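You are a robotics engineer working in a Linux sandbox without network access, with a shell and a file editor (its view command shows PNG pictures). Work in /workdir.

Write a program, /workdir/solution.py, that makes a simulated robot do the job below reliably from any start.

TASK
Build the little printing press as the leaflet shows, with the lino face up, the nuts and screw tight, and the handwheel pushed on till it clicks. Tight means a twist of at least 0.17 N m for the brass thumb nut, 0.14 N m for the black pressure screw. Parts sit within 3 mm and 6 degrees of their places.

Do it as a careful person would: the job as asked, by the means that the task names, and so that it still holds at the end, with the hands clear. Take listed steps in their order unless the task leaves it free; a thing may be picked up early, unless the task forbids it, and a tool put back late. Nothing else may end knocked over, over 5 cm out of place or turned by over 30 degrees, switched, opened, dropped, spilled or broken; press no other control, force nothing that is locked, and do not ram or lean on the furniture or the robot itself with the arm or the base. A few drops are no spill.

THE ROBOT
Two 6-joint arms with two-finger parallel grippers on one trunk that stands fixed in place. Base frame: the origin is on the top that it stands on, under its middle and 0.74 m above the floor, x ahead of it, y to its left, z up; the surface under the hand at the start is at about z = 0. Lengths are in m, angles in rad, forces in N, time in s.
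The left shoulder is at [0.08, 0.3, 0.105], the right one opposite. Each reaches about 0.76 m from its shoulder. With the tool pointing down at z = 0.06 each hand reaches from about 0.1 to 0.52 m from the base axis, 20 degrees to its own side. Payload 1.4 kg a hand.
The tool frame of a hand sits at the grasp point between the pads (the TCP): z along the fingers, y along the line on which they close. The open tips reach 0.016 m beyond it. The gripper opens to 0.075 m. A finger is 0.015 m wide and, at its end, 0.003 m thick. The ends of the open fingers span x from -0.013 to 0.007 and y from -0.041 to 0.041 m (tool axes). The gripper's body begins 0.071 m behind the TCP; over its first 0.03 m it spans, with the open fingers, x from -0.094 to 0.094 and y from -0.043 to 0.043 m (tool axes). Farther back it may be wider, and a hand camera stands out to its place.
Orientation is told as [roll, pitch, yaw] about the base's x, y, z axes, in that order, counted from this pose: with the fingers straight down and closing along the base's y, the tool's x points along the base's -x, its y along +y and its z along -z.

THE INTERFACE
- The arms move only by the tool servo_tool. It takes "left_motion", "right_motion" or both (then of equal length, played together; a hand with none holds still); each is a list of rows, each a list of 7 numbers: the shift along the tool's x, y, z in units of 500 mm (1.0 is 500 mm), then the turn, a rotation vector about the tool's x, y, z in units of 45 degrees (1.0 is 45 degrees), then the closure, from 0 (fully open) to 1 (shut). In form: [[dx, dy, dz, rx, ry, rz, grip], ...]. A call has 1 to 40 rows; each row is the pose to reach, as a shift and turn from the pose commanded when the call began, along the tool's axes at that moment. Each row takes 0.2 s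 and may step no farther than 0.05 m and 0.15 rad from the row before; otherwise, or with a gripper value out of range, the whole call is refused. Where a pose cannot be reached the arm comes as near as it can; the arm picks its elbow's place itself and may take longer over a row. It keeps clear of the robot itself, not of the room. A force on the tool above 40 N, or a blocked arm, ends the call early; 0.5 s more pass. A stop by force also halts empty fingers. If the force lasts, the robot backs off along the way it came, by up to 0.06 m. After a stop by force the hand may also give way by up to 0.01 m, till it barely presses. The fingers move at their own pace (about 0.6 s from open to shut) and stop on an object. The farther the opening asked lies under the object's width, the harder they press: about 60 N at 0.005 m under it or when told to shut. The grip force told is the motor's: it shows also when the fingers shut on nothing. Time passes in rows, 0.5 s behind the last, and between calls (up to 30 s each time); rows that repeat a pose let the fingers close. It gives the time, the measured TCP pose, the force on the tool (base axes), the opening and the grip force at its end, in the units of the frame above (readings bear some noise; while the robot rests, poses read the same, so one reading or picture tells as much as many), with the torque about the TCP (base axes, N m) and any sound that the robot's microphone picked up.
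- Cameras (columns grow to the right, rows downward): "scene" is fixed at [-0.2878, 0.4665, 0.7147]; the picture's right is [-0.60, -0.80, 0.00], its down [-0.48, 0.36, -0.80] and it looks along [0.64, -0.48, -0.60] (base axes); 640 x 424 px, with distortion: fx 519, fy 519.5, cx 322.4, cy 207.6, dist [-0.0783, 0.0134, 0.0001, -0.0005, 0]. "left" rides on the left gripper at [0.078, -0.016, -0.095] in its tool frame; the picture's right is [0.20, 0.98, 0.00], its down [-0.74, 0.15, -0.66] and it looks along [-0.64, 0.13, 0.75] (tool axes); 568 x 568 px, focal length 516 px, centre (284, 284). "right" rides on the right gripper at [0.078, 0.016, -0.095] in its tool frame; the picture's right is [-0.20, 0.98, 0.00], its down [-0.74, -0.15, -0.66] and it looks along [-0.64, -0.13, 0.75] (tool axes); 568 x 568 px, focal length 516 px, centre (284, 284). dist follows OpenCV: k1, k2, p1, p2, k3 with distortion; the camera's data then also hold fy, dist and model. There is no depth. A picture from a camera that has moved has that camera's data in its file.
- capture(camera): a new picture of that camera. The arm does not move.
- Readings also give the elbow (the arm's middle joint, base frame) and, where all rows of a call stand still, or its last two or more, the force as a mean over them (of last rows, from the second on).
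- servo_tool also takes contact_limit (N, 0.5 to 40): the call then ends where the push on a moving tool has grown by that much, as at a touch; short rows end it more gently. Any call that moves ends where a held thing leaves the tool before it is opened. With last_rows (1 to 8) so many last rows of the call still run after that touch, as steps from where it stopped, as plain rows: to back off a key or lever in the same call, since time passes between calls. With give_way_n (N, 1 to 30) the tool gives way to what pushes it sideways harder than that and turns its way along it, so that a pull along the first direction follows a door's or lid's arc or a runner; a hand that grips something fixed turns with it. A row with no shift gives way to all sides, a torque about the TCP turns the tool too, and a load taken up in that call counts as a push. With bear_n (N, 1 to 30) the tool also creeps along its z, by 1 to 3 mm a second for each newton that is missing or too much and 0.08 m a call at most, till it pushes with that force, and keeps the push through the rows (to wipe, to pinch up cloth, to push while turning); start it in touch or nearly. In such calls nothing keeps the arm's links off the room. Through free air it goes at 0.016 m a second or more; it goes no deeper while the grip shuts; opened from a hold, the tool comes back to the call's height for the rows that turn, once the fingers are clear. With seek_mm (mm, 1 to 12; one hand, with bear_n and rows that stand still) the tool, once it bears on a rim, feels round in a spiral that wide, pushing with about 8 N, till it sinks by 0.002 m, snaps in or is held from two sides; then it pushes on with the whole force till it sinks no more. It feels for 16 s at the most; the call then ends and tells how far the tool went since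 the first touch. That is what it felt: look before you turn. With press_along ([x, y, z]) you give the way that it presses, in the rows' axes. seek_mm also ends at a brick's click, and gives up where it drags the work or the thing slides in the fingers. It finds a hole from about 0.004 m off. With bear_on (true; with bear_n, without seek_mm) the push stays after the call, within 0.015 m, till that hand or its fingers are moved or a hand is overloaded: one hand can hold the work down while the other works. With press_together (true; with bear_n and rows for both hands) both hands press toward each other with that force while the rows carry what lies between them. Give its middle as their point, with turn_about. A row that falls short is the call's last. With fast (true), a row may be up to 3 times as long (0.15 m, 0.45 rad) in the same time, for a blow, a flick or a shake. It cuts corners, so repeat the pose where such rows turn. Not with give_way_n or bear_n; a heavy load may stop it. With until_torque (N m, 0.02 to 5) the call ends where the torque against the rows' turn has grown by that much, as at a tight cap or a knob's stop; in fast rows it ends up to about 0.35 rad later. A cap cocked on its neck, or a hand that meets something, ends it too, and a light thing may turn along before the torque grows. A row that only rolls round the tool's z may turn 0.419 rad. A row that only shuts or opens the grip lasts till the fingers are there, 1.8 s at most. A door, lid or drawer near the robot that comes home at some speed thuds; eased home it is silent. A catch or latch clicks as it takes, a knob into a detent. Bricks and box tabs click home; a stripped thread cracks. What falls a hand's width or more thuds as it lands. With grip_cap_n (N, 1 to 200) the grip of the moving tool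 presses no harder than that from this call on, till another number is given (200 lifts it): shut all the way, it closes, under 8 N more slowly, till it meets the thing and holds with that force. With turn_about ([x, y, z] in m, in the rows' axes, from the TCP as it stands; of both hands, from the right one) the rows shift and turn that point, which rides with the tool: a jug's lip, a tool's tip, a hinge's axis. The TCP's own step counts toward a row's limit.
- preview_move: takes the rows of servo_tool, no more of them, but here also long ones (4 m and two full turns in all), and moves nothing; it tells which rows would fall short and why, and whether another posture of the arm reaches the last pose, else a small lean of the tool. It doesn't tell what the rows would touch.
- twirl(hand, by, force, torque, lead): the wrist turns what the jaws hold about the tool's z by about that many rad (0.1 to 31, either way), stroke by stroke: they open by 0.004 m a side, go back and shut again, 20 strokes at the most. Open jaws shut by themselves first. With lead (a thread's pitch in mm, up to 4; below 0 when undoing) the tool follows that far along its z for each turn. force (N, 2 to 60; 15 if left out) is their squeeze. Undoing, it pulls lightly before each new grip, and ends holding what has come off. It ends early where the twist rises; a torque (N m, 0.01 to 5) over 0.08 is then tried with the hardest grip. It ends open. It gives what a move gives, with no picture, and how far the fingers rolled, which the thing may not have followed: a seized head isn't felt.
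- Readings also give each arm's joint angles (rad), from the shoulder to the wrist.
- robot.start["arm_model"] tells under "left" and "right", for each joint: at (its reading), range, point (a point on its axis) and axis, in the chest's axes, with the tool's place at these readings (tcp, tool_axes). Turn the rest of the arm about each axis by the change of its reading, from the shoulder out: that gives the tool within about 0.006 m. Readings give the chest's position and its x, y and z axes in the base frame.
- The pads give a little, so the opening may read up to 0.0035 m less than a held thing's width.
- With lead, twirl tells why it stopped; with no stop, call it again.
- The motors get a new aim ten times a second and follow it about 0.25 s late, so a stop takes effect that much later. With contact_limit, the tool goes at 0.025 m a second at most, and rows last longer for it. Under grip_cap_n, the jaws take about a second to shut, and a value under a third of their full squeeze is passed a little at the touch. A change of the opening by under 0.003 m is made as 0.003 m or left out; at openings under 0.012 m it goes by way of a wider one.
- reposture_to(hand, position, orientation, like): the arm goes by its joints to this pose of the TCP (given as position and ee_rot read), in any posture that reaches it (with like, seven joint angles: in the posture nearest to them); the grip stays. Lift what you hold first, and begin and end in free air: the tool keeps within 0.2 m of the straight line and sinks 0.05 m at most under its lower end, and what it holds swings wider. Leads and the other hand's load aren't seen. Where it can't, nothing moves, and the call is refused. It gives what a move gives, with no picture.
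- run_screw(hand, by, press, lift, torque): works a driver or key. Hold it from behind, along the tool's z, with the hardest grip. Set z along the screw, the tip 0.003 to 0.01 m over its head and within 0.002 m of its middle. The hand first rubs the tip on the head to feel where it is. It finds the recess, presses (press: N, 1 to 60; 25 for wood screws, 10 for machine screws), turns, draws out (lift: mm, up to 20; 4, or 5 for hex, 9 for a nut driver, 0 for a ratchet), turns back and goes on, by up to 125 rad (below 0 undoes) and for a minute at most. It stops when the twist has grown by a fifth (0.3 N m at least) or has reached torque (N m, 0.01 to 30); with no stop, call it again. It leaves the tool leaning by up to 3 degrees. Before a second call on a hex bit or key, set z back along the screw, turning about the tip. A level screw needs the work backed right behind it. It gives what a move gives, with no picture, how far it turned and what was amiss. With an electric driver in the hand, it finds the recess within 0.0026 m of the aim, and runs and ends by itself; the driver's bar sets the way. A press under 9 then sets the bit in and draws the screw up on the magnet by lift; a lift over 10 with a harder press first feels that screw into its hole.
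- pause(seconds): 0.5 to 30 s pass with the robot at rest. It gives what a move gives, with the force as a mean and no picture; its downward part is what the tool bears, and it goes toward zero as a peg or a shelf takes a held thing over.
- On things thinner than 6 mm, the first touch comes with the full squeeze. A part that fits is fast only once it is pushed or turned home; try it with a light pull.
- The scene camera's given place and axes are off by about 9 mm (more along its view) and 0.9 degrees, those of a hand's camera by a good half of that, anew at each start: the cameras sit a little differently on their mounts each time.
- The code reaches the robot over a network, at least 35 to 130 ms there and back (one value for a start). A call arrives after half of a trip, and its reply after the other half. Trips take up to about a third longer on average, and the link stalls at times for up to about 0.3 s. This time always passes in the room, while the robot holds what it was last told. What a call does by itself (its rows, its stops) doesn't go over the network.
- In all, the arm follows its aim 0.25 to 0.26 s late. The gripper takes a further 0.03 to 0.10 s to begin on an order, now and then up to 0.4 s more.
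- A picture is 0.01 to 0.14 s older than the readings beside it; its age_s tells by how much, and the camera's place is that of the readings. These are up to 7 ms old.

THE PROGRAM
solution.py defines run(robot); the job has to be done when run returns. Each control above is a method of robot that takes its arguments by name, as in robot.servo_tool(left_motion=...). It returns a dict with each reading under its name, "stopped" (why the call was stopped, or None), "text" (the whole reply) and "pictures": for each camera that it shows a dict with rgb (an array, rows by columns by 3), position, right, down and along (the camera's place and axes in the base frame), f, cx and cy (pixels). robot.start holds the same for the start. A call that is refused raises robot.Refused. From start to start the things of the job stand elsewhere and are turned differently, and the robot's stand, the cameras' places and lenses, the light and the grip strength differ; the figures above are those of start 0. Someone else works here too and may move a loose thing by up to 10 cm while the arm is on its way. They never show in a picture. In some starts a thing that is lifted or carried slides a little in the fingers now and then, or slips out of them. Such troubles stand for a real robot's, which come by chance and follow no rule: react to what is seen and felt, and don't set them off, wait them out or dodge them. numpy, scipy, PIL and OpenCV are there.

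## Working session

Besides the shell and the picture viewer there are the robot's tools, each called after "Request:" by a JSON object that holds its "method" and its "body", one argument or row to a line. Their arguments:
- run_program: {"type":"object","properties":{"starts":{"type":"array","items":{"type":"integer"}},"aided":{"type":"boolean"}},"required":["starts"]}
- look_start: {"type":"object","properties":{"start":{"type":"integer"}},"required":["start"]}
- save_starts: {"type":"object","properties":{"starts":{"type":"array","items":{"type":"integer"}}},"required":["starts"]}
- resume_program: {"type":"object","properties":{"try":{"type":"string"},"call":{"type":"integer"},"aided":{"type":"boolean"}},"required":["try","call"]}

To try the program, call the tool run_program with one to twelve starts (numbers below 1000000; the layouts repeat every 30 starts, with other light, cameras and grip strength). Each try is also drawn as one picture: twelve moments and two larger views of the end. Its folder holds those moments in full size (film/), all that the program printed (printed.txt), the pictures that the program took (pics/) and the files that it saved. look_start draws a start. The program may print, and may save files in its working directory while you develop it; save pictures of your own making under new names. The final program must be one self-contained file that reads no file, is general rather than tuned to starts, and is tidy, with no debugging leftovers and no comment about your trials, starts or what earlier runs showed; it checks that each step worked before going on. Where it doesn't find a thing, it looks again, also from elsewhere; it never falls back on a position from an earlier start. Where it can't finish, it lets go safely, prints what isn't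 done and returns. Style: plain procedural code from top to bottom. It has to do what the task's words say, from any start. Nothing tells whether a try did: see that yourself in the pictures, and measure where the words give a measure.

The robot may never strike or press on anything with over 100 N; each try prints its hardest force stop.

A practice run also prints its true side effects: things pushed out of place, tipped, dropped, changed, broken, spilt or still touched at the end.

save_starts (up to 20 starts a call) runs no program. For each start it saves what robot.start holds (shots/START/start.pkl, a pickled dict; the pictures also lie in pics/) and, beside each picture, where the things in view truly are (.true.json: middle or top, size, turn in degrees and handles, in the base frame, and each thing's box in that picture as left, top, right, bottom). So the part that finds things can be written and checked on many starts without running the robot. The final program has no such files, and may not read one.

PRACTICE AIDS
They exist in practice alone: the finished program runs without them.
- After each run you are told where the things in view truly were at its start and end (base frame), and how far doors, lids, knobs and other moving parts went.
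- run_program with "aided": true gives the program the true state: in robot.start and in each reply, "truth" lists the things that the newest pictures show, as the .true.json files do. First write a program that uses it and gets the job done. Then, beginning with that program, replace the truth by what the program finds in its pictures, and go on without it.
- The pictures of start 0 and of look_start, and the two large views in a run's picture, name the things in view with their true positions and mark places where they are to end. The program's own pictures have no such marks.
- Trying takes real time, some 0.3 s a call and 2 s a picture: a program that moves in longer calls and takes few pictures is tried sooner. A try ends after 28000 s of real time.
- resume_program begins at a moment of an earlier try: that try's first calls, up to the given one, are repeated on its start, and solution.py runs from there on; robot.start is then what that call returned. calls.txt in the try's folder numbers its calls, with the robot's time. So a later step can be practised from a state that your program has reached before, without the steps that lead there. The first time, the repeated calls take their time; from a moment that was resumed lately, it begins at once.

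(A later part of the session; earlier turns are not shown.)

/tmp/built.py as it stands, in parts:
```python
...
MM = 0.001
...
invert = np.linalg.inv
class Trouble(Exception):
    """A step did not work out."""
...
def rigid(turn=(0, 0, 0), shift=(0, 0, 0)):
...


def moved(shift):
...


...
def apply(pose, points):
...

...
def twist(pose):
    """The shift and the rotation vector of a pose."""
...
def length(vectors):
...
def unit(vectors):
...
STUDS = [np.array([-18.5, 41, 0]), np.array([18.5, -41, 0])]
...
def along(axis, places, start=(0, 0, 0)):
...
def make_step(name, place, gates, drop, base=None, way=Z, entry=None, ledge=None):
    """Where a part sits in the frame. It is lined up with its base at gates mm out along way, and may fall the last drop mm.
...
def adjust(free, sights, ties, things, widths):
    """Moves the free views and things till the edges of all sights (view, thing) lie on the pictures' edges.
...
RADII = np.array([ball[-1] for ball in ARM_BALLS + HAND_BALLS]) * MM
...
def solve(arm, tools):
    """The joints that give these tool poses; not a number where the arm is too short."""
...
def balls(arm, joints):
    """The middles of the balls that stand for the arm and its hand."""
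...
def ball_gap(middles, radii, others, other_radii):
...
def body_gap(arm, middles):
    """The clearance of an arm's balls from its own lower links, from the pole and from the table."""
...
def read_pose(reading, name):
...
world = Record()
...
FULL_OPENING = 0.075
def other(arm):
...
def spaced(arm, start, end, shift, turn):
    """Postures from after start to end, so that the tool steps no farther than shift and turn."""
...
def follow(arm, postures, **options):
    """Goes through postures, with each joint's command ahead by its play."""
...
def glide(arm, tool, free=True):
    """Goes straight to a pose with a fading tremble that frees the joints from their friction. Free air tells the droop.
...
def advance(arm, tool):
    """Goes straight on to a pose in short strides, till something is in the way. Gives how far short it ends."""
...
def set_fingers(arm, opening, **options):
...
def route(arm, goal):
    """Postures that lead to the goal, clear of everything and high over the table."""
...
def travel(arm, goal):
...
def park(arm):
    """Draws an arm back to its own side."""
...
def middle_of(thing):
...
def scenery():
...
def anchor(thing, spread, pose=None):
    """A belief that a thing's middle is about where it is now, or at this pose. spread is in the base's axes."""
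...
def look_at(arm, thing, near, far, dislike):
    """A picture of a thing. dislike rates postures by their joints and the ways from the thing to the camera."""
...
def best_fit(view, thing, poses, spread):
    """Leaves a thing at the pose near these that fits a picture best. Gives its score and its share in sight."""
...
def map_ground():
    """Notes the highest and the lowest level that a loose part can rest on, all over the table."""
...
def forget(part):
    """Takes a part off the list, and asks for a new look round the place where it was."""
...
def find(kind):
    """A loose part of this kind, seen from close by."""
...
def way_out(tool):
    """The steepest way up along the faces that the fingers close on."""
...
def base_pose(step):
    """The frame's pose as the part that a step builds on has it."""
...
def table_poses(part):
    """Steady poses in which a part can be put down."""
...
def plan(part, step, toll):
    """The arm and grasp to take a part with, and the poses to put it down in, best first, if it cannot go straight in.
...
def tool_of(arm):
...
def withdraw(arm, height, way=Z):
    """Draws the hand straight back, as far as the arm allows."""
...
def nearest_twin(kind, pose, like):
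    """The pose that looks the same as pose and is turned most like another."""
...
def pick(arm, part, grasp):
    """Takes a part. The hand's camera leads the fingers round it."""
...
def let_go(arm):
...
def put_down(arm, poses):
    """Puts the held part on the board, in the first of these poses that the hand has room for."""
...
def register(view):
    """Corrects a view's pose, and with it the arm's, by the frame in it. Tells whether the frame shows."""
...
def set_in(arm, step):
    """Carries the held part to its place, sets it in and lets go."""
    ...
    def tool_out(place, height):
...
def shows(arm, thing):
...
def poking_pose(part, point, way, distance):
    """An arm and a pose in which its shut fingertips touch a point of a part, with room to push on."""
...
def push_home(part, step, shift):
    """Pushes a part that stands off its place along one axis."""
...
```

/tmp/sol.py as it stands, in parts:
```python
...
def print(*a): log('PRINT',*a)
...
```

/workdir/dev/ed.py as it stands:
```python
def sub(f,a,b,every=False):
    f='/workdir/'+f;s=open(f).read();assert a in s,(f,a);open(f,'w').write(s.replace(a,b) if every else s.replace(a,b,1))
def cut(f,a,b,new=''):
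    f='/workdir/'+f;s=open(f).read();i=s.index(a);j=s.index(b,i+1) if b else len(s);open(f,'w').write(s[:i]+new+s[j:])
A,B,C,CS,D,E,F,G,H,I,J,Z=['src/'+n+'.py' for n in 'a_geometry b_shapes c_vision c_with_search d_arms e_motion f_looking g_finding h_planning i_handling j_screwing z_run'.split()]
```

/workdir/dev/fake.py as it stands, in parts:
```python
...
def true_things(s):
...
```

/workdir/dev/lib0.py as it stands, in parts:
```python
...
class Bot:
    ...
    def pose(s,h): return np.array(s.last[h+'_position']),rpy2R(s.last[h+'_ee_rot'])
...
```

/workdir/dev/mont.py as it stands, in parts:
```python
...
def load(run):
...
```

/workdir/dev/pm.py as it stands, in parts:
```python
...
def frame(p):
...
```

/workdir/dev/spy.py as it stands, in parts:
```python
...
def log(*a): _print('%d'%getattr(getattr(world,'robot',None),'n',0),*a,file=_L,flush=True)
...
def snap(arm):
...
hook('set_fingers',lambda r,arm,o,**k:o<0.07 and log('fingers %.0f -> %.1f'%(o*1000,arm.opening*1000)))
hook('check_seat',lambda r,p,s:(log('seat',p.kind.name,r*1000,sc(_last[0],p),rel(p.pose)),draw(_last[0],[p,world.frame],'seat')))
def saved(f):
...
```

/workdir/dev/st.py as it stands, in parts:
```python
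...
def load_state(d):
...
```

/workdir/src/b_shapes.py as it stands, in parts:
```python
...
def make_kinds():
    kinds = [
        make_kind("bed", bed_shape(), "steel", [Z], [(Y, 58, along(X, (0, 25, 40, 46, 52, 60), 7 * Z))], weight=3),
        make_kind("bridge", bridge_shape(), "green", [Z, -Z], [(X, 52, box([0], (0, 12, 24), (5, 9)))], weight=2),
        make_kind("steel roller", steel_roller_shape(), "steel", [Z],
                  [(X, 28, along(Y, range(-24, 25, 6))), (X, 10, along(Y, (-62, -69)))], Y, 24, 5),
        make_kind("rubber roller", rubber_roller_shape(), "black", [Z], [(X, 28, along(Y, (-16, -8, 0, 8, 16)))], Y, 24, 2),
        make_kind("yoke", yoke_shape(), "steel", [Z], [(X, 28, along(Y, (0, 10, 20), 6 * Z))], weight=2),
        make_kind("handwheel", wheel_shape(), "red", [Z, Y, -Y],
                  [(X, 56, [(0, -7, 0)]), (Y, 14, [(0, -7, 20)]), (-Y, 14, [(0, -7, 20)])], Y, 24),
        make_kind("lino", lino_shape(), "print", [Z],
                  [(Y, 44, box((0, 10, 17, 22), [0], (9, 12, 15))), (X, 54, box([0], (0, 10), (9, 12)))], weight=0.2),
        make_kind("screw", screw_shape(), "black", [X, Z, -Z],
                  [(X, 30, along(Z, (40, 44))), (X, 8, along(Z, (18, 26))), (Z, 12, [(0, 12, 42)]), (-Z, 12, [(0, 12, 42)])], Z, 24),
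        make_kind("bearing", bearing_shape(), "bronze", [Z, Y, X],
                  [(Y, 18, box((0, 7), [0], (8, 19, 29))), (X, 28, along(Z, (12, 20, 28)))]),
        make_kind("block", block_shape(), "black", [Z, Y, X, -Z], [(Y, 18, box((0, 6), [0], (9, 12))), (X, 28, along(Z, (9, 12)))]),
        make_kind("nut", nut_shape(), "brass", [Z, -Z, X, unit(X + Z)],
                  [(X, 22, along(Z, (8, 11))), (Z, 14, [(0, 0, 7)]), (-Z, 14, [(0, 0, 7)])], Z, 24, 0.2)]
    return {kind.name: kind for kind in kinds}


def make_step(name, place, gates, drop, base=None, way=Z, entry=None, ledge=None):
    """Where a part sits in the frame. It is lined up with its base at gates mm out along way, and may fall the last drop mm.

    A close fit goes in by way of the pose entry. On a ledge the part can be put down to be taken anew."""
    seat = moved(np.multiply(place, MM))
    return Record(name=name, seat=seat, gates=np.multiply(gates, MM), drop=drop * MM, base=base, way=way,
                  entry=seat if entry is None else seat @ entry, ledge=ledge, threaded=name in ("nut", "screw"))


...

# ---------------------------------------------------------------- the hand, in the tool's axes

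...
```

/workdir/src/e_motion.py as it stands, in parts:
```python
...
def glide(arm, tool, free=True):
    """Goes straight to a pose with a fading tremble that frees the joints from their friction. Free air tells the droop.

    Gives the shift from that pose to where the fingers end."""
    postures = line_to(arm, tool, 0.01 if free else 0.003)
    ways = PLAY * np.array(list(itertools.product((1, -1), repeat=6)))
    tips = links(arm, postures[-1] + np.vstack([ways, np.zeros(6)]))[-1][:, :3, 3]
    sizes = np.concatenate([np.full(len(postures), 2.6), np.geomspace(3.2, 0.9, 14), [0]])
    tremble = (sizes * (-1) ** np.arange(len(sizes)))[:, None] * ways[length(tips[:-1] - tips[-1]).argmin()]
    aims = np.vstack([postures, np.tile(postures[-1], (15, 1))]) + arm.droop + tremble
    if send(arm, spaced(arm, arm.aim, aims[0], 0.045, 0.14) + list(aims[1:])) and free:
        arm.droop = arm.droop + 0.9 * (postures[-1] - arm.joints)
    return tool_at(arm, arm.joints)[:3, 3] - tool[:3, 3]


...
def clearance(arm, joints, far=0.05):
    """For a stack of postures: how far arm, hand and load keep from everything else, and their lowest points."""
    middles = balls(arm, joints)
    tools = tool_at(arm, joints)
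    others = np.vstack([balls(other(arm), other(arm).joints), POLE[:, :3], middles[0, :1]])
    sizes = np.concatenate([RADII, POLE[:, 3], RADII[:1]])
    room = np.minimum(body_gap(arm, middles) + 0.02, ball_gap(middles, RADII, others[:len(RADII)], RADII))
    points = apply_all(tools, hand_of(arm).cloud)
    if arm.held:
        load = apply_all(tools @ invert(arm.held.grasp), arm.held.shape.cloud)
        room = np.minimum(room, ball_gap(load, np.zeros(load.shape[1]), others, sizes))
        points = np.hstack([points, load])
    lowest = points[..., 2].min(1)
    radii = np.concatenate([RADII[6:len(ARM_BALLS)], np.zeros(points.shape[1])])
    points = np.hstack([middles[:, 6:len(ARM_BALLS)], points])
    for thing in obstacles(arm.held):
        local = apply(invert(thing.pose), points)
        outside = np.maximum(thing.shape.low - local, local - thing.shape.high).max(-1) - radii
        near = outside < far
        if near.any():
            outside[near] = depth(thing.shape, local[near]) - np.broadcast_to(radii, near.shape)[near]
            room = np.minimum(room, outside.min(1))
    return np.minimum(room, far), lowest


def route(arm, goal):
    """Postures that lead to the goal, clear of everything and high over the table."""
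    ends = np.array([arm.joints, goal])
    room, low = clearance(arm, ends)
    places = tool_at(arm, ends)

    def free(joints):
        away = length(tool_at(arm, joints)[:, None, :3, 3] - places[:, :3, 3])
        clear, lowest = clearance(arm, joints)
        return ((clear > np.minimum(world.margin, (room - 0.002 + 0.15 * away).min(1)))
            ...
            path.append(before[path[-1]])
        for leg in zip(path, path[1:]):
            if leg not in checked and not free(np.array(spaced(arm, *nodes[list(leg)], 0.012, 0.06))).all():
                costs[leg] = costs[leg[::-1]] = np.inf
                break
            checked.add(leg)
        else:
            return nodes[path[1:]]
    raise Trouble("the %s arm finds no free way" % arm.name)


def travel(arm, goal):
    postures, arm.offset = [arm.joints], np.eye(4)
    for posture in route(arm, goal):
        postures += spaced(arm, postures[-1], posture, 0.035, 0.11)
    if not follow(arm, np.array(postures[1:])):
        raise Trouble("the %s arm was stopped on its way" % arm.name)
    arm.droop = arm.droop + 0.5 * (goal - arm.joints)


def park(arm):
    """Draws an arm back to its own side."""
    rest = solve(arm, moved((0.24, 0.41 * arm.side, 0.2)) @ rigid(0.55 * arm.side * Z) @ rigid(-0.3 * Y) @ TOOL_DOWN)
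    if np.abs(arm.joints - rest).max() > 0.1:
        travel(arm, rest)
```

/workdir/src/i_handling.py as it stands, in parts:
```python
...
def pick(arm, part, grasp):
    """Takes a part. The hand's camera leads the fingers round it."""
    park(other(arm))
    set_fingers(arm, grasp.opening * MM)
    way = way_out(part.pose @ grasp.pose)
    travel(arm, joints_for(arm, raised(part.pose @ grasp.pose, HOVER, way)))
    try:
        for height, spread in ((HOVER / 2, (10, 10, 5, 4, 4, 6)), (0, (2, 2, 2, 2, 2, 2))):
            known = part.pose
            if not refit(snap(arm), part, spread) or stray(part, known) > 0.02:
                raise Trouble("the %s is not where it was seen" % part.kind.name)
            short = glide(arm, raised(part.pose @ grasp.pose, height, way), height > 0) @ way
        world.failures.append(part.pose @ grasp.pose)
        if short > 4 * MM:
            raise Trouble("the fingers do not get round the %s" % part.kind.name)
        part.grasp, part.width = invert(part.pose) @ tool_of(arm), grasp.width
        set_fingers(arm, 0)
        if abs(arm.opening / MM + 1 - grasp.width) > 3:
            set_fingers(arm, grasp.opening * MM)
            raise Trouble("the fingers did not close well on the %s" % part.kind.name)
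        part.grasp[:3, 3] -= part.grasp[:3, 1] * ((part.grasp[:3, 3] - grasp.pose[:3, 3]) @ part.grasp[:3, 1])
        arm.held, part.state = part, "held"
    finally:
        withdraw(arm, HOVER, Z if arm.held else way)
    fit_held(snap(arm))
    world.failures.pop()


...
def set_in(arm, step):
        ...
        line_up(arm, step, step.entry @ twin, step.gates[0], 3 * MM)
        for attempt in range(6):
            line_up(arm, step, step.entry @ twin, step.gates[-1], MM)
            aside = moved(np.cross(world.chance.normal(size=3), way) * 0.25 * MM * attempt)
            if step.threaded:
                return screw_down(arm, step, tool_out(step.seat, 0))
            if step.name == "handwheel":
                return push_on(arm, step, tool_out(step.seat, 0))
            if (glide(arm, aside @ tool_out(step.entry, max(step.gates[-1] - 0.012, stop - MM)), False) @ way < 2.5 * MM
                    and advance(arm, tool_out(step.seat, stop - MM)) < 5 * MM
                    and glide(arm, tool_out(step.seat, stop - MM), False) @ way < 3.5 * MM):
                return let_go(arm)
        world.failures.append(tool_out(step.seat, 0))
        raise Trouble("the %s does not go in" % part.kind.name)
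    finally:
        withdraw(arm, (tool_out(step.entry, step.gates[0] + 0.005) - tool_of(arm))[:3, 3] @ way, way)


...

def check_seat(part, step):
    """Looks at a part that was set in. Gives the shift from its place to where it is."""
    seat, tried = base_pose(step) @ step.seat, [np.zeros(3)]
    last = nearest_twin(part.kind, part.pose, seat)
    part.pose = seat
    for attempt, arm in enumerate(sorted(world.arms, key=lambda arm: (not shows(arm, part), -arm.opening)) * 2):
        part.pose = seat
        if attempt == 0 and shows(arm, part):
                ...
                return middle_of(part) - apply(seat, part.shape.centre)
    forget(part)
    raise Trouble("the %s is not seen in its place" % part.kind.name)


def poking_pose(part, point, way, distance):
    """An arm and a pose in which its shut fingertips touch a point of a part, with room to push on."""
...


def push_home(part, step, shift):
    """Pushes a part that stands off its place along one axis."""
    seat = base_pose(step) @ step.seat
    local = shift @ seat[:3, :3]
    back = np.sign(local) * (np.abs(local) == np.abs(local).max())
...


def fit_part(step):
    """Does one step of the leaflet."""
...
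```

View /workdir/runs/020_start2/film.png

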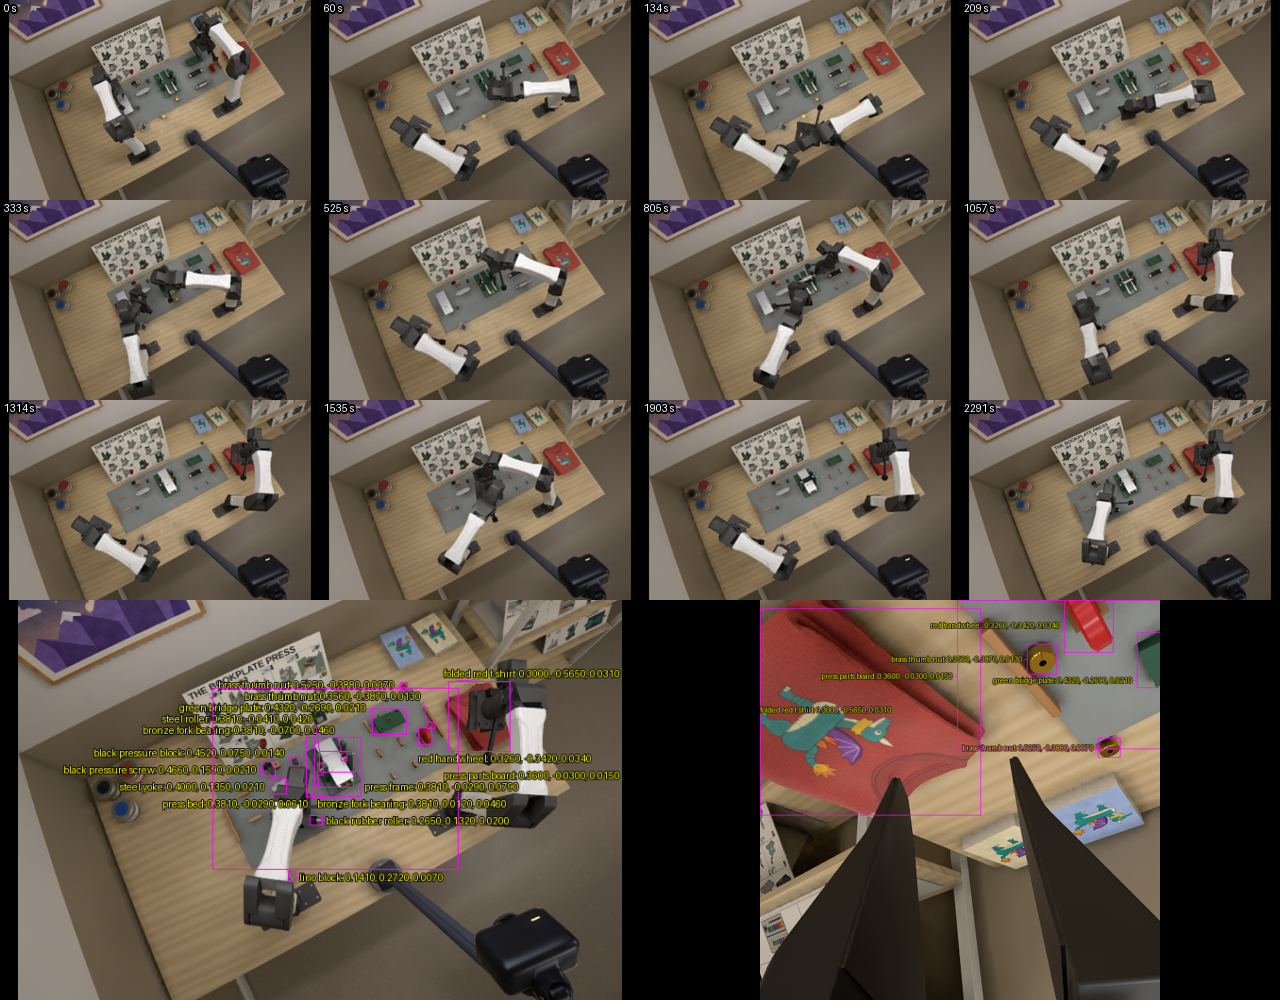

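```bash
cd /workdir; dev/lg 020:2 100 520 | head -120
```

```text
101 measure 0.84/0.80:0.79 0.97/0.60:0.84 [0.9 40.9 122.1 0 -1 -0.1] grasp [-7 0.2 38.8]
102 press [0.6 -0.6 1.2] F [-0.1 1.2 -0.8]
106 advance short 5.0 F [0.2 2 4.8]
107 press [0.2 -0.2 4.8] F [0.2 3.2 3.1]
109 glide [-0.1 1.1 -1.9]
111 measure 0.80/0.80:0.77 0.92/0.60:0.83 [-0.7 43 122.6 0 0 0.2] grasp [-6.9 0.2 38.8]
112 glide [-0.4 -1.5 1.2]
114 measure 0.80/0.80:0.80 0.94/0.61:0.86 [-0.2 39 125.9 -0.1 0.3 -0] grasp [-6.9 0.2 38.8]
115 glide [-1.1 1.4 0.9]
117 measure 0.79/0.79:0.77 0.91/0.61:0.83 [-0.9 42 125.2 0.1 0.1 -0.1] grasp [-7.1 0.2 38.8]
118 press [0.2 0 5.2] F [-0.1 1.2 0.7]
119 glide [1 -1.1 -0.6]
121 measure 0.83/0.79:0.80 0.95/0.60:0.86 [0.6 40.3 124.3 -0.2 -0.2 0.3] grasp [-7.1 0.2 38.8]
122 glide [1 -0.5 1.6]
124 measure 0.84/0.80:0.81 0.95/0.61:0.87 [1.1 40.6 126.1 0.2 0 -0.3] grasp [-7 0.2 38.8]
125 glide [-0.5 1.1 -1.1]
127 measure 0.80/0.79:0.79 0.96/0.60:0.86 [-0.4 42 123.5 0 -0.2 0] grasp [-7.1 0.2 38.8]
128 press [0 0.1 1.5] F [-0.2 0.3 0.2]
132 advance short 4.9 F [-1.8 -0.7 3.9]
133 press [-0.1 -0.3 4.9] F [-3.3 -2.4 -0.3]
135 glide [0.1 0.9 -1.6]
137 measure 0.78/0.79:0.78 0.96/0.61:0.85 [0.4 41.8 123.1 -0 0.1 0.1] grasp [-7.3 0.3 38.8]
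138 press [2 0.4 6.6] F [-0.4 -0.8 -0.4]
139 PRINT the bearing does not go in
145 advance short 11.2 F [-4.7 0.4 11.3]
147 fingers 25 -> 24.4
150 examine bearing 1.34 0.98/1.00/0.65 [-139.6 -79.8 -0.1 -0.1 0.2 1.2]
150 plan bearing left cost 5.0 w 18 [-12.4 0 36.3 0 150 -0] 0
152 fingers 30 -> 30.4
155 refit True 0.84/0.98/0.95 [-138.5 -79.9 0.4 0 0.6 1.2]
156 glide [1.4 -0.7 -0.4]
157 refit True 0.90/1.00/0.97 [-139.6 -80.5 0.8 -0 0.4 1.1]
158 press [0.4 -0.4 0.6] F [-0.2 0.4 0]
159 fingers 0 -> 17.3
161 held 0.93 [-11.1 -0.2 36.7 -0.4 150.4 0.4]
163 glide [-0.8 -0.1 -1.2]
168 measure 0.93/0.68:0.84 0.94/0.73:0.84 [-0.7 39.5 152.2 -0.2 0.9 0.1] grasp [-11.5 -0.2 36.8]
169 glide [-1.3 1 0.9]
171 measure 0.89/0.67:0.89 0.88/0.71:0.82 [-1.3 42.8 125.3 0.1 -0 0] grasp [-11.8 -0.3 36.8]
172 glide [-0.5 -0.2 -1.8]
174 measure 0.96/0.67:0.89 0.93/0.71:0.83 [-0.6 40.5 123 0.1 0.2 -0.2] grasp [-11.6 -0.2 36.8]
175 press [0.4 0.1 1.4] F [-4.5 4.4 -4]
179 advance short 3.2 F [-1.5 -0.3 3.5]
180 press [0.5 -0.4 3.4] F [-2 2.3 0.4]
182 fingers 25 -> 25.3
187 seat bearing [0.4 -0.3 0.1] 0.62/0.78/0.71 [0.8 40.6 21.7 -0.2 -1.4 -0.2]
187 checkpoint s0 sim 454 real 626
189 examine bearing 1.32 0.86/1.00/0.97 [-126.9 -3.5 -0.1 0.3 0.1 19.7]
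189 plan bearing right cost 2.6 w 18 [-2 0 30 0 142.5 0] 0
190 fingers 30 -> 30.1
192 refit True 0.85/0.96/0.97 [-127 -4.1 1.7 0.1 0.1 19.4]
193 glide [0.1 -1.3 -1]
194 refit True 0.82/1.00/0.97 [-127.3 -4 1.9 0.2 -0.8 19.2]
195 press [-0 0.2 -1] F [0.6 0.2 -1.8]
196 fingers 0 -> 17.5
197 STOPPED stopped in row 5 (right hand): the held thing left the tool; the commanded pose is now the measured one
197 PRINT the bearing slipped out of the fingers
203 examine bearing 1.42 0.97/1.00/0.93 [-121.9 -2.4 -0.4 0.6 -0.1 19.9]
203 plan bearing right cost 4.5 w 18 [-1.9 0 30.2 -0 150 0] 0
204 fingers 30 -> 30.0
206 refit True 0.84/1.00/0.99 [-121 -3.1 1.2 0 0.5 19.9]
207 glide [-0.2 0.2 -1.5]
208 refit True 0.83/1.00/1.00 [-120.8 -4 1.6 0.1 -0.3 19.4]
209 press [-0.2 0.8 0.9] F [0 -0.2 -0.7]
210 fingers 0 -> 17.5
212 held 0.86 [-0.3 -0 30.7 0 150.7 -0.5]
214 glide [-0.6 -0.1 -3.3]
218 measure 0.82/0.75:0.85 0.94/0.46:0.85 [0.2 -41.3 148.6 0.1 1.1 0.7] grasp [-1.8 0.2 31.3]
219 glide [0.6 0.6 -0.4]
221 measure 0.84/0.75:0.88 0.91/0.41:0.83 [1.2 -40.8 123.6 -0 0.2 0.2] grasp [-2.2 0.2 31.5]
222 glide [-1.2 -1.2 0.2]
224 measure 0.84/0.75:0.86 0.92/0.41:0.83 [-1.5 -42 125 -0.4 0.3 -0.1] grasp [-1.8 0.1 31.4]
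225 glide [1.3 1.1 0.7]
227 measure 0.84/0.75:0.87 0.90/0.40:0.84 [1.2 -39.8 125.5 0.1 -0.3 0.3] grasp [-1.9 0.1 31.4]
228 glide [-0.8 -0.1 0.5]
230 measure 0.83/0.75:0.88 0.95/0.40:0.82 [-0.3 -41.8 124.6 0.1 -0.1 -0.2] grasp [-2.1 0.2 31.4]
231 press [-0.2 -0.2 0.6] F [-0.6 -1.7 -2.9]
235 advance short 2.4 F [0.6 0.4 1.4]
236 press [-0.1 -0.2 1.6] F [-0.6 1.4 -0.5]
238 fingers 25 -> 24.6
243 seat bearing [0 0.7 1.1] 0.90/0.88/0.95 [0 -40.3 22.7 0.1 0 0.5]
243 checkpoint s1 sim 577 real 789
247 examine steel roller 1.26 0.76/1.00/0.84 [-125.6 -193.9 25.8 4.7 -16 2.4]
247 plan steel roller right cost 5.2 w 10 [3.2 -66.1 12 -111.4 -105.7 -7.3] 0
248 fingers 40 -> 39.6
250 refit True 0.84/0.62/0.92 [-125.2 -194.5 17.5 3.2 -15.9 -0.3]
251 glide [0.9 -0.7 -0.2]
252 refit True 0.82/0.60/0.89 [-125 -194.4 18.1 2.9 -15.9 -0.2]
253 press [-0.8 0.2 -0.4] F [-0.5 0.7 0.6]
254 fingers 0 -> 9.7
256 held 0.89 [3.1 -66.7 10.1 -110.7 -106 -7.4]
258 glide [3.5 26.1 -14.1]
262 measure 0.56/0.48:0.83 0.33/0.85:0.93 [2 21.6 150.7 -1.4 -13.5 2.4] grasp [2.9 -63.6 10.9]
263 glide [0.3 2.8 -3.1]
265 measure 0.61/0.50:0.79 0.37/0.87:0.93 [-0.5 1.3 157.2 -1.1 -14.5 1] grasp [3.6 -62.5 14.7]
266 glide [0.2 0.5 -1.1]
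268 measure 0.69/0.50:0.82 0.37/0.90:0.92 [0.5 -4.3 166.5 4.5 -15 0.3] grasp [3.2 -57.2 17.2]
269 glide [-1.7 -0.3 2.4]
271 measure 0.69/0.50:0.81 0.41/0.91:0.92 [-1.9 0.3 167.2 0.7 -14.9 -0.2] grasp [4 -57.8 19]
272 glide [0.1 0 0.7]
274 measure 0.71/0.50:0.82 0.49/0.91:0.92 [-0.4 0.6 165.9 0.2 -15 -0.1] grasp [4.4 -58 19.9]
275 press [-0.1 0.6 -1] F [-1.4 -0.1 -5.1]
280 advance short 17.5 F [1.4 -2.3 6.4]
282 glide [-0.1 0.8 -0.1]
284 measure 0.74/0.50:0.83 0.50/0.92:0.93 [-0.3 1.1 165.6 0.6 -15 0] grasp [4.8 -58.2 20.8]
285 glide [1.4 -0.2 -2]
287 measure 0.70/0.49:0.84 0.40/0.94:0.93 [1.3 0.7 164.4 1.6 -15 -0.8] grasp [5.1 -57.9 21.7]
288 glide [-1.7 -0.2 1.5]
290 measure 0.72/0.48:0.83 0.36/0.95:0.93 [-0.4 -1.2 168.2 3.1 -15.2 -0.9] grasp [6 -56.7 23.7]
291 glide [0.2 0.7 0.8]
293 measure 0.67/0.49:0.83 0.35/0.94:0.94 [-0.5 1.2 166.4 -1.1 -15.1 0.5] grasp [5.8 -56.9 23.1]
294 glide [0.9 0.1 -1.2]
296 measure 0.71/0.48:0.83 0.41/0.95:0.93 [0.2 0.5 164.3 0 -14.8 -0] grasp [5.8 -56.9 23.2]
297 press [0.1 0.3 -0.1] F [-0.1 -0.1 -3.1]
302 advance short 14.9 F [3.2 -3.4 7.5]
304 glide [1.1 -0.8 0.1]
306 measure 0.70/0.48:0.82 0.36/0.94:0.93 [1.3 -0.1 167 0.5 -15.1 -0.2] grasp [5.7 -57.1 23]
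307 glide [-1.8 1.1 0.3]
309 measure 0.74/0.48:0.81 0.43/0.94:0.94 [-1.2 -0.4 165.7 -0.4 -14.8 0.1] grasp [5.7 -57.1 23]
310 glide [-0.1 0.2 -0.7]
```

```bash
cd /workdir; dev/lg 020:2 500 640 "plan|PRINT|STOP|examine|refit" | head -40; cat dev/cl.py; python - <<'E'
import pickle,glob
n=0
for d in sorted(glob.glob('/workdir/runs/0[12]*/calls.pkl')):
    L=pickle.load(open(d,'rb'))
    for i,(name,kw,r) in enumerate(L):
        t=r.get('text','')
        if 'would meet' in t or 'out of reach' in t:
            n+=1
            if n<30: print(d[14:26],i+1,[l[:230] for l in t.split('\n') if 'would meet' in l or 'out of reach' in l][:1])
print(n)
E
```

```text
503 examine lino 1.38 0.90/1.00/0.96 [-182.9 264.6 0.9 -1.6 -9.3 33.6]
503 plan lino right cost 7.6 w 44 [-5.4 0 19.3 0 150 -0] 12
508 refit False 0.22/0.86/0.05 [-182.9 264.6 0.9 -1.6 -9.3 33.6]
509 PRINT the lino is not where it was seen
513 examine lino 0.00 0.30/1.00/0.11 [-182.9 264.6 0.9 -1.6 -9.3 33.6]
515 examine lino 0.00 0.29/1.00/0.05 [-182.9 264.6 0.9 -1.6 -9.3 33.6]
521 examine lino 1.42 0.94/1.00/0.96 [-240.4 303.1 -3.2 1.5 0.4 15.1]
521 plan lino right cost 12.5 w 54 [-0 -6.3 18.5 -105.7 105.7 35.9] 12
525 PRINT the right arm was stopped on its way
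529 examine lino 1.35 0.87/0.90/0.98 [-240.8 303.2 -3 1.1 0.5 15.4]
529 plan lino right cost 14.6 w 54 [-0 -6.3 18.5 -105.7 105.7 35.9] 12
533 PRINT the right arm was stopped on its way
535 PRINT the left arm finds no place to look from
537 examine lino 1.42 0.95/1.00/0.92 [-242.1 302.6 -3.4 1.4 2.2 15.4]
537 plan lino right cost 16.6 w 54 [0 -6.3 18.5 -105.7 105.7 35.9] 12
541 PRINT the right arm was stopped on its way
545 examine lino 1.45 0.98/0.84/0.98 [-241.6 303.7 -3.7 2 0.7 15.4]
545 plan lino right cost 18.5 w 54 [-0 -6.3 18.5 -105.7 105.7 35.9] 12
549 PRINT the right arm was stopped on its way
553 examine lino 1.47 0.98/1.00/0.96 [-241.4 303.6 -3.5 1.5 0.8 15.2]
553 plan lino right cost 20.5 w 54 [0 -6.3 18.5 -105.7 105.7 35.9] 12
557 PRINT the right arm was stopped on its way
560 PRINT the left arm was stopped on its way
561 PRINT the left arm was stopped on its way
562 PRINT the left arm was stopped on its way
562 PRINT the left arm finds no place to look from
564 examine lino 1.39 0.93/0.76/0.98 [-241.1 303.6 -3.8 2.3 0.8 15.4]
564 plan lino right cost 22.5 w 54 [0 -6.3 18.5 -105.7 105.7 35.9] 12
568 PRINT the right arm was stopped on its way
570 PRINT the left arm finds no place to look from
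572 examine lino 1.38 0.91/0.81/0.98 [-240.4 304.8 -5.6 4.1 -0.2 15.5]
572 plan lino right cost 24.5 w 54 [0 -15.4 19.3 -110.4 110.4 29.6] 12
576 PRINT the right arm was stopped on its way
580 examine lino 1.43 0.96/0.97/0.91 [-241.4 302.4 -3.5 -1 -0.4 15.5]
580 plan lino right cost 26.5 w 54 [-0 -6.3 18.5 -105.7 105.7 35.9] 12
584 PRINT the right arm was stopped on its way
588 examine lino 1.42 0.94/0.93/0.98 [-241.1 304.2 -4 4.1 0.2 15.3]
588 plan lino right cost 28.5 w 54 [-0 -15.4 19.3 -110.4 110.4 29.6] 12
592 PRINT the right arm was stopped on its way
592 PRINT the lino could not be fitted
# python cl.py RUN:START lo hi   raw calls
import sys,pickle,glob,numpy as np
np.set_printoptions(precision=1,suppress=True,linewidth=200)
L=pickle.load(open(glob.glob('/workdir/runs/%s*/calls.pkl'%sys.argv[1].replace(':','_start'))[0],'rb'));off=int(sys.argv[5]) if len(sys.argv)>5 else 0
for i in range(int(sys.argv[2]),int(sys.argv[3])+1):
    name,kw,r=L[i-1-off]
    if name=='capture': continue
    h='left' if 'left_motion' in kw else 'right';rows=kw.get(h+'_motion',[])
    print(i,h[0],len(rows),'t%.0f'%r['time'],np.array(r[h+'_position'])*1000,'w %.1f g %.0f'%(r[h+'_gripper_width']*1000,r[h+'_grasp_force']),'F',np.array(r[h+'_wrist_force']),r['stopped'] or '',*([r['text'][:int(sys.argv[4])]] if len(sys.argv)>4 and int(sys.argv[4]) else []))Traceback (most recent call last):
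  File "<stdin>", line 5, in <module>
ValueError: too many values to unpack (expected 3)
```

```bash
cd /workdir; cat > dev/refus.py <<'E'
from st import *
import re
np.set_printoptions(precision=2,suppress=True,linewidth=200)
for d in sorted(glob.glob('/workdir/runs/%s*/calls.pkl'%sys.argv[1])):
    L=pickle.load(open(d,'rb'));ck=glob.glob(d[:-9]+'ck_cal.pkl')
    if not ck: continue
    load_state(pickle.load(open(ck[0],'rb')))
    for i,(name,kw,r) in enumerate(L):
        t=r.get('text','')
        if 'would meet' in t or 'out of reach' in t:
            for a in world.arms: a.joints=solve(a,read_pose(r,a.name))
            a=world.arms['left_motion' not in kw];b=other(a);m,o=balls(a,a.joints),balls(b,b.joints)
            g=length(m[:,None]-o)-RADII[:,None]-RADII;k=np.unravel_index(g.argmin(),g.shape)
            print(d[14:26],i+1,a.name,a.joints,'other %.0f'%(g.min()*1000),tuple(map(int,k)),'body %.0f'%(body_gap(a,m)*1000),t[:t.index('time:')][-170:].replace('\n',' '))
E
cd dev; export OMP_NUM_THREADS=1 OPENBLAS_NUM_THREADS=1; python refus.py 020 | head -20
```

```text
020_start2/c 525 right [ 1.36  0.72  0.97  0.72  1.32 -0.3 ] other 12 (22, 1) body 112 
020_start2/c 533 right [ 1.36  0.73  0.92  0.75  1.31 -0.31] other 11 (22, 1) body 110 
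020_start2/c 541 right [ 1.35  0.74  0.92  0.74  1.29 -0.32] other 11 (22, 1) body 111 
020_start2/c 549 right [ 1.34  0.81  0.94  0.72  1.32 -0.31] other 8 (19, 1) body 104 
020_start2/c 557 right [ 1.35  0.71  0.98  0.71  1.31 -0.3 ] other 14 (22, 1) body 114 
020_start2/c 560 left [-0.54 -0.19  2.22  1.47  1.56  0.61] other 412 (11, 6) body 7 
020_start2/c 561 left [-0.54 -0.19  2.22  1.47  1.56  0.61] other 413 (11, 6) body 7 
020_start2/c 562 left [-0.54 -0.19  2.22  1.47  1.56  0.61] other 413 (11, 6) body 7 
020_start2/c 568 right [ 1.36  0.72  0.96  0.7   1.31 -0.32] other 12 (22, 1) body 112 
020_start2/c 576 right [ 1.34  0.87  0.81  0.87  1.36 -0.35] other 15 (15, 2) body 99 
020_start2/c 584 right [ 1.37  0.78  0.82  0.83  1.35 -0.33] other 11 (22, 1) body 103 
020_start2/c 592 right [ 1.36  0.85  0.81  0.87  1.36 -0.34] other 10 (15, 2) body 98 
```

```bash
cd /workdir; python - <<'E'
import pickle,glob,numpy as np
np.set_printoptions(precision=3,suppress=True,linewidth=200)
L=pickle.load(open('/workdir/runs/020_start2/calls.pkl','rb'))
for i in (525,560,561):
    r=L[i-1][2];t=r['text'];print(i,[l[:330] for l in t.split('\n') if 'meet' in l or 'reach' in l]);print(r['left_joint angles'],r['right_joint angles'],r['right_position'])
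st=pickle.load(open('shots/2/start.pkl','rb'));print(st['arm_model']['left']['range'],st['arm_model']['left']['point'])
E
cat dev/lay.py; cd dev; python - <<'E'
from fake import *
for s in range(30):
    F,P=true_things(s)
    print(s,(F[:2,3]*1000).round(),[(p.kind.name[:5],*(apply(p.pose,p.shape.centre)[:2]*1000).round().astype(int).tolist()) for p in P if min(length(apply(p.pose,p.shape.centre)[:2]-(0.06,y)) for y in(.3,-.3))<0.17])
E
```

```text
525 ['right hand out of reach, approached as far as the arm can: row 9 (row 9: the arm would meet the other arm; short by 0.014 m and 0.035 rad)']
[-0.534, -0.307, 0.0, 1.761, 1.368, 1.576, 0.007] [1.358, 0.716, 0.0, 0.969, 0.716, 1.326, -0.304] [0.1541, 0.2665, 0.132]
560 ["left hand out of reach, approached as far as the arm can: row 18 (row 18: the arm would meet the robot's body; short by 0.007 m and 0.087 rad)"]
[0.545, -0.188, 0.0, 2.22, 1.464, 1.583, -0.604] [-0.51, -0.288, 0.0, 1.782, 1.347, 1.576, 0.026] [0.247, -0.4039, 0.1945]
561 ["left hand out of reach, approached as far as the arm can: row 1 (row 1: the arm would meet the robot's body; short by 0.005 m and 0.087 rad)"]
[0.539, -0.188, 0.0, 2.224, 1.464, 1.585, -0.607] [-0.51, -0.288, 0.0, 1.782, 1.347, 1.576, 0.026] [0.2469, -0.4039, 0.1945]
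[[-2.58309, 3.01942], [-1.53589, 2.05949], [0.0, 0.0], [0.03491, 3.05433], [-1.53589, 1.53589], [0.03491, 3.10669], [-2.05949, 2.05949]] [[0.06, 0.3, -0.0409], [0.08, 0.2998, 0.0], [0.08, 0.2998, 0.0], [0.1909, 0.2989, 0.2396], [0.4426, 0.2969, 0.256], [0.4813, 0.2966, 0.1816], [0.4415, 0.2966, 0.1467]]
import json,numpy as np,cv2
def layout(s):
    T={}
    for c in ['scene','left','right']:
        for t in json.load(open(f'/workdir/shots/{s%30}/pics/000_{c}.true.json'))['things']:
            T[(t['name'],tuple(t['centre']))]=t
    N={t['name']:t for t in T.values()}
    F=np.array(N['steel yoke']['centre'])-[0.02,0.165,0]
    return F,list(T.values())
if __name__=='__main__':
    ims=[]
    for s in range(30):
        F,T=layout(s)
        im=np.full((230,470,3),255,np.uint8)
        px=lambda p:(int(235-p[1]*400),int(222-p[0]*400))
        def rect(c,sx,sy,yaw,col,th=1):
            a=np.radians(yaw);R=np.array([[np.cos(a),-np.sin(a)],[np.sin(a),np.cos(a)]])
            P=[px(np.array(c[:2])+R@[i*sx/2,j*sy/2]) for i,j in((1,1),(1,-1),(-1,-1),(-1,1))]
            cv2.fillPoly(im,[np.array(P)],col) if th<0 else cv2.polylines(im,[np.array(P)],True,col,1)
        rect(F-[0.02,0,0],0.3,0.76,0,(200,200,200));rect(F,0.17,0.112,0,(0,100,0))
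        for y in(0.3,-0.3): cv2.circle(im,px((0.06,y)),16,(0,0,0),1)
        cv2.circle(im,px((0.04,0)),16,(0,0,0),1)
        col={'bronze':(230,130,0),'black':(0,0,0),'lino':(150,0,150),'green':(0,150,0),'brass':(200,200,0),'red':(255,0,0),'steel':(130,130,130)}
        for t in T:
            n=t['name'];k=n.split()[0]
            if n=='press bed':k='steel'
            if k not in col: continue
            sx,sy,sz=t['size']
            if t['tilt']>60: sy=sz
            rect(t['centre'],sx,sy,t['yaw']+(90 if 'roller' in n and 0 else 0),(0,0,255) if 'screw' in n else col[k],-1)
            if t['tilt'] not in(0,90) or (t['tilt']==90 and k in('bronze','brass')): cv2.putText(im,str(t['tilt']),tuple(np.array(px(t['centre']))+[8,0]),0,0.4,(255,0,0))
            if k in('bronze','lino'):
                r=np.hypot(t['centre'][0]-0.06,t['centre'][1]-0.3)
                if r<0.13 or np.hypot(t['centre'][0]-0.04,t['centre'][1])<0.14: print(s,n,t['centre'],'r %.3f'%r,t['tilt'])
        cv2.putText(im,str(s),(2,20),0,0.7,(0,0,0),2);im[:,-1]=0;im[-1]=0
        ims.append(im)
    from mont import mont
    mont(ims,4)
0 [ 380. -130.] []
1 [330. -30.] [('beari', 164, 214), ('steel', 210, -237), ('lino', 193, 358)]
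2 [380. -30.] [('lino', 199, 234)]
3 [380. -80.] []
4 [330. -30.] [('beari', 146, 190), ('steel', 210, -237)]
5 [ 380. -130.] []
6 [330. -80.] [('beari', 144, 274), ('steel', 210, -287), ('lino', 163, 201)]
7 [330. -30.] [('steel', 210, -237)]
8 [380. -80.] []
9 [330.  20.] [('lino', 157, 394)]
10 [ 330. -130.] [('steel', 210, -337)]
11 [ 380. -130.] []
12 [380. -30.] [('lino', 138, 243)]
13 [ 380. -130.] [('beari', 194, 214)]
14 [330. -80.] [('steel', 210, -287)]
15 [ 380. -130.] [('beari', 194, 200)]
16 [380. -30.] []
17 [380.  20.] [('beari', 135, 198)]
18 [380.  20.] [('beari', 165, 249)]
19 [380. -30.] [('lino', 138, 231)]
20 [ 380. -130.] []
21 [380. -80.] [('beari', 155, 253)]
22 [330. -80.] [('beari', 56, 151), ('steel', 210, -287)]
23 [380.  70.] []
24 [380. -30.] []
25 [380.  70.] [('beari', 187, 193)]
26 [ 380. -130.] [('lino', 150, 192)]
27 [ 380. -130.] []
28 [330. -80.] [('steel', 210, -287), ('lino', 148, 214)]
29 [380. -30.] []
```

```bash
cd /workdir/dev; python - <<'E'
from ed import *
# steps: guided height
cut(B,'def make_step(','# ---------------------------------------------------------------- the hand,','''def make_step(name, place, gates, drop, guided, base=None, way=Z, entry=None, ledge=None):
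    """Where a part sits in the frame. It is lined up at gates mm out along way, by its base if that is another part.

    The hand should bring it to within drop mm; within guided mm it finds its seat alone. A close fit goes in by way of
    the pose entry. On a ledge the part can be put down to be taken anew."""
    seat = moved(np.multiply(place, MM))
    return Record(name=name, seat=seat, gates=np.multiply(gates, MM), drop=drop * MM, guided=guided * MM, base=base, way=way,
                  entry=seat if entry is None else seat @ entry, ledge=ledge, threaded=name in ("nut", "screw"))


STEPS = [make_step("bearing", (0, 41, 21.6), (130, 103), 50, 75), make_step("bearing", (0, -41, 21.6), (130, 103), 50, 75),
         make_step("steel roller", (0, 0, 35.8), (130,), 55, 70), make_step("bed", (0, 0, 49.7), (102, 16), 7, 9),
         make_step("lino", (0, 0, 54), (80, 7), 0, 2, "bed", entry=rigid(0.1 * Y, (-0.004, 0, 0.0033)), ledge=moved((-0.054, 0, 0.059))),
         make_step("rubber roller", (0, 0, 80.8), (84, 57), 25, 36),
         make_step("block", (0, 41, 90.8), (61, 34), 18, 22), make_step("block", (0, -41, 90.8), (61, 34), 18, 22),
         make_step("yoke", (0, 0, 106.6), (45, 18), 10, 12), make_step("bridge", (0, 0, 121.9), (36, 27), 5, 12),
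         make_step("nut", STUDS[0] + 131.8 * Z, (27, 17), 0, 0), make_step("nut", STUDS[1] + 131.8 * Z, (27, 17), 0, 0),
         make_step("screw", (0, 0, 116.5), (36, 22), 0, 0, "bridge"),
         make_step("handwheel", (0, -66, 35.8), (26, 15), 0, 0, "steel roller", -Y)]


''')
sub(B,'''[Z],
                  [(X, 28, along(Y, range(-24, 25, 6))), (X, 10, along(Y, (-62, -69)))], Y, 24, 5),''','''[Z], [(X, 28, along(Y, range(-24, 25, 6)))], Y, 24, 5),''')
sub(E,'''        forget(part)
        raise Trouble("the %s slipped''','''        forget(part)
        set_fingers(arm, FULL_OPENING / 3)
        raise Trouble("the %s slipped''')
sub(E,'''arm.droop = arm.droop + 0.9 * (postures[-1] - arm.joints)''','''arm.droop = arm.droop + (0.9 if len(postures) > 1 else 0.5) * (postures[-1] - arm.joints)''')
sub(E,'''    room = np.minimum(body_gap(arm, middles) + 0.02, ball_gap(middles, RADII, others[:len(RADII)], RADII))''','''    room = np.minimum(body_gap(arm, middles) + 0.012, ball_gap(middles, RADII, others[:len(RADII)], RADII) - 0.008)''')
sub(E,'''    """Postures that lead to the goal, clear of everything and high over the table."""''','''    """Postures that lead to the goal, clear of everything and high over the table; none if there is no way."""''')
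sub(E,'''    raise Trouble("the %s arm finds no free way" % arm.name)
''','''    return []
''')
cut(E,'def travel(','def park(','''def travel(arm, goal):
    """Goes to a posture. Where the hand is hemmed in or is stopped, it rises and tries another way."""
    for attempt in range(3):
        if attempt:
            withdraw(arm, 0.05)
        postures, arm.offset = [arm.joints], np.eye(4)
        for posture in route(arm, goal):
            postures += spaced(arm, postures[-1], posture, 0.035, 0.11)
        if len(postures) > 1 and follow(arm, np.array(postures[1:])):
            arm.droop = arm.droop + 0.5 * (goal - arm.joints)
            return
    raise Trouble("the %s arm finds no free way" % arm.name)


''')
# set_in
cut(I,'''            if (glide(arm, aside @''','''        world.failures.append(tool_out(step.seat, 0))''','''            if glide(arm, aside @ tool_out(step.entry, max(step.gates[-1] - 0.012, stop - MM)), False) @ way < 2.5 * MM:
                if advance(arm, tool_out(step.seat, stop - MM)) < 5 * MM:
                    glide(arm, tool_out(step.seat, stop - MM), False)
            if (tool_of(arm) - tool_out(step.seat, 0))[:3, 3] @ way < step.guided:
                return let_go(arm)
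''')
sub(I,'''    way = way_out(part.pose @ grasp.pose)
    travel(''','''    way = way_out(part.pose @ grasp.pose)
    world.failures.append(part.pose @ grasp.pose)
    travel(''')
sub(I,'''        world.failures.append(part.pose @ grasp.pose)
        if short''','''        if short''')
cut(I,'def check_seat(','def poking_pose(','''def in_place(part, step):
    seat = nearest_twin(part.kind, base_pose(step) @ step.seat, part.pose)
    return (length(middle_of(part) - apply(seat, part.shape.centre)) < 2.3 * MM
            and length(twist(invert(seat) @ part.pose)[3:]) < np.radians(4.5))


def check_seat(part, step):
    """Looks at a part that was set in, and once more from elsewhere if it seems off. Tells whether it is in its place."""
    seat, tried, views = base_pose(step) @ step.seat, [np.zeros(3)], []
    guesses = [seat, nearest_twin(part.kind, part.pose, seat)]
    part.pose = seat
    for attempt, arm in enumerate(sorted(world.arms, key=lambda arm: (not shows(arm, part), -arm.opening)) * 2):
        before = part.pose
        if attempt == 0 and shows(arm, part):
            view = snap(arm)
        else:
            park(other(arm))
            set_fingers(arm, FULL_OPENING)
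            view = look_at(arm, part, 0.19 + part.shape.radius / 2, 0.33, lambda joints, ways: 2 * (ways @ np.array(tried).T).max(1))
        tried.append(unit(view.pose[:3, 3] - middle_of(part)))
        score, share = best_fit(view, part, guesses, (2, 2, 4, 2, 2, 2)) if register(view) else (0, 0)
        if score < 0.7 or share < 0.25:
            part.pose = before
            continue
        views.append(view)
        belief = anchor(part, (0.5, 0.5, 0.5, 0.5, 0.5, 0.5), nearest_twin(part.kind, seat, part.pose))
        adjust([part], [(view, part) for view in views], [belief], scenery(), (3, 2, 1.5, 1, 1))
        part.pose = nearest_twin(part.kind, part.pose, seat)
        if in_place(part, step) or len(views) > 1:
            break
    if not views:
        forget(part)
        raise Trouble("the %s is not seen in its place" % part.kind.name)
    return in_place(part, step)


''')
sub(I,'''def push_home(part, step, shift):
    """Pushes a part that stands off its place along one axis."""
    seat = base_pose(step) @ step.seat
    local = shift @ seat[:3, :3]''','''def push_home(part, step):
    """Pushes a part that stands off its place along one axis."""
    seat = base_pose(step) @ step.seat
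    local = (middle_of(part) - apply(seat, part.shape.centre)) @ seat[:3, :3]''')
cut(I,'def fit_part(',None,'''def empty_hands():
    for arm in world.arms:
        if arm.held:
            put_down(arm, table_poses(arm.held))


def fit_part(step):
    """Does one step of the leaflet."""
    for attempt in range(10):
        try:
            empty_hands()
            part = find(world.kinds[step.name])
            arm, grasp, downs = plan(part, step, 2.5 + attempt)
            pick(arm, part, grasp)
            if downs:
                put_down(arm, downs)
                continue
            set_in(arm, step)
            for _ in range(3):
                if check_seat(part, step):
                    part.state, part.step = "fitted", step
                    return map_ground()
                push_home(part, step)
        except Trouble as trouble:
            print(trouble)
    raise Trouble("the %s could not be fitted" % step.name)
''')
sub('dev/spy.py',"log('seat',p.kind.name,r*1000,","log('seat',p.kind.name,r,")
E
cat p9.py; cat stop10.py
```

```text
from fake import *
G=build();globals().update(G);K=make_kinds();FR=make_kind('frame',frame_shape(),'green',[Z],[]);SUR=surroundings_shape()
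for s in map(int,sys.argv[1].split(',')):
    st=pickle.load(open(f'/workdir/shots/{s}/start.pkl','rb'));world.arms=[make_arm(st,h) for h in('left','right')];take(st);F,P=true_things(s);t0=time.time();world.failures=[]
    world.frame=make_thing(FR.shape,F,FR);world.fixtures=[world.frame,make_thing(BOARD,F),make_thing(SUR,F)];world.parts=[make_thing(K[p.kind.name].shape,p.pose,K[p.kind.name]) for p in P];o=[]
    for step in STEPS:
        k=K[step.name];p=[p for p in world.parts if p.kind is k and p.state=='loose'][0];w=''
        for it in range(5):
            try: arm,g,downs=plan(p,step,2.5+it)
            except Trouble: w+='NONE';break
            w+=arm.name[0].upper()
            if downs: p.pose=downs[0];continue
            one=Record(poses=g.pose[None],widths=[g.width],openings=[g.opening]);c,d=seat_costs(arm,k,one,step,maps_around(p,1,4));t=c[:,0].argmin();T=step.entry@k.twins[t]@g.pose
            w+='%.0f/%.0f/%.0f'%(g.cost,np.degrees(np.arccos(-T[2,2])),d[t,0]*1000)+'!'*int(g.width<12)
            if len(sys.argv)>2: print(k.name,w,'tcp',T[:3,3]*1000,'z',T[:3,2].round(2),'x',T[:3,0].round(2),g.width)
            break
        p.state='fitted';p.step=step;p.pose=F@step.seat;o.append(w)
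    print(s,(F[:2,3]*100).round(),*o,'%.0fs'%(time.time()-t0),flush=True)
STOP=10
```

```bash
cd /workdir/dev; export OMP_NUM_THREADS=1 OPENBLAS_NUM_THREADS=1; (python p9.py 0,1,2,3,6,9,10,17,23,26 > /tmp/p9.txt 2>&1 &) ; mkdir -p /tmp/w; cd /tmp/w; python /workdir/dev/fake.py 24 spy.py x4.py stop10.py 2>&1 | tail; grep -aE "PRINT|checkpoint" log.txt | tail -12; sleep 120; cat /tmp/p9.txt
```

```text
Still running in the background as job /tmp/bash_jobs.1000/7573897abba2 (pid 6417).
```

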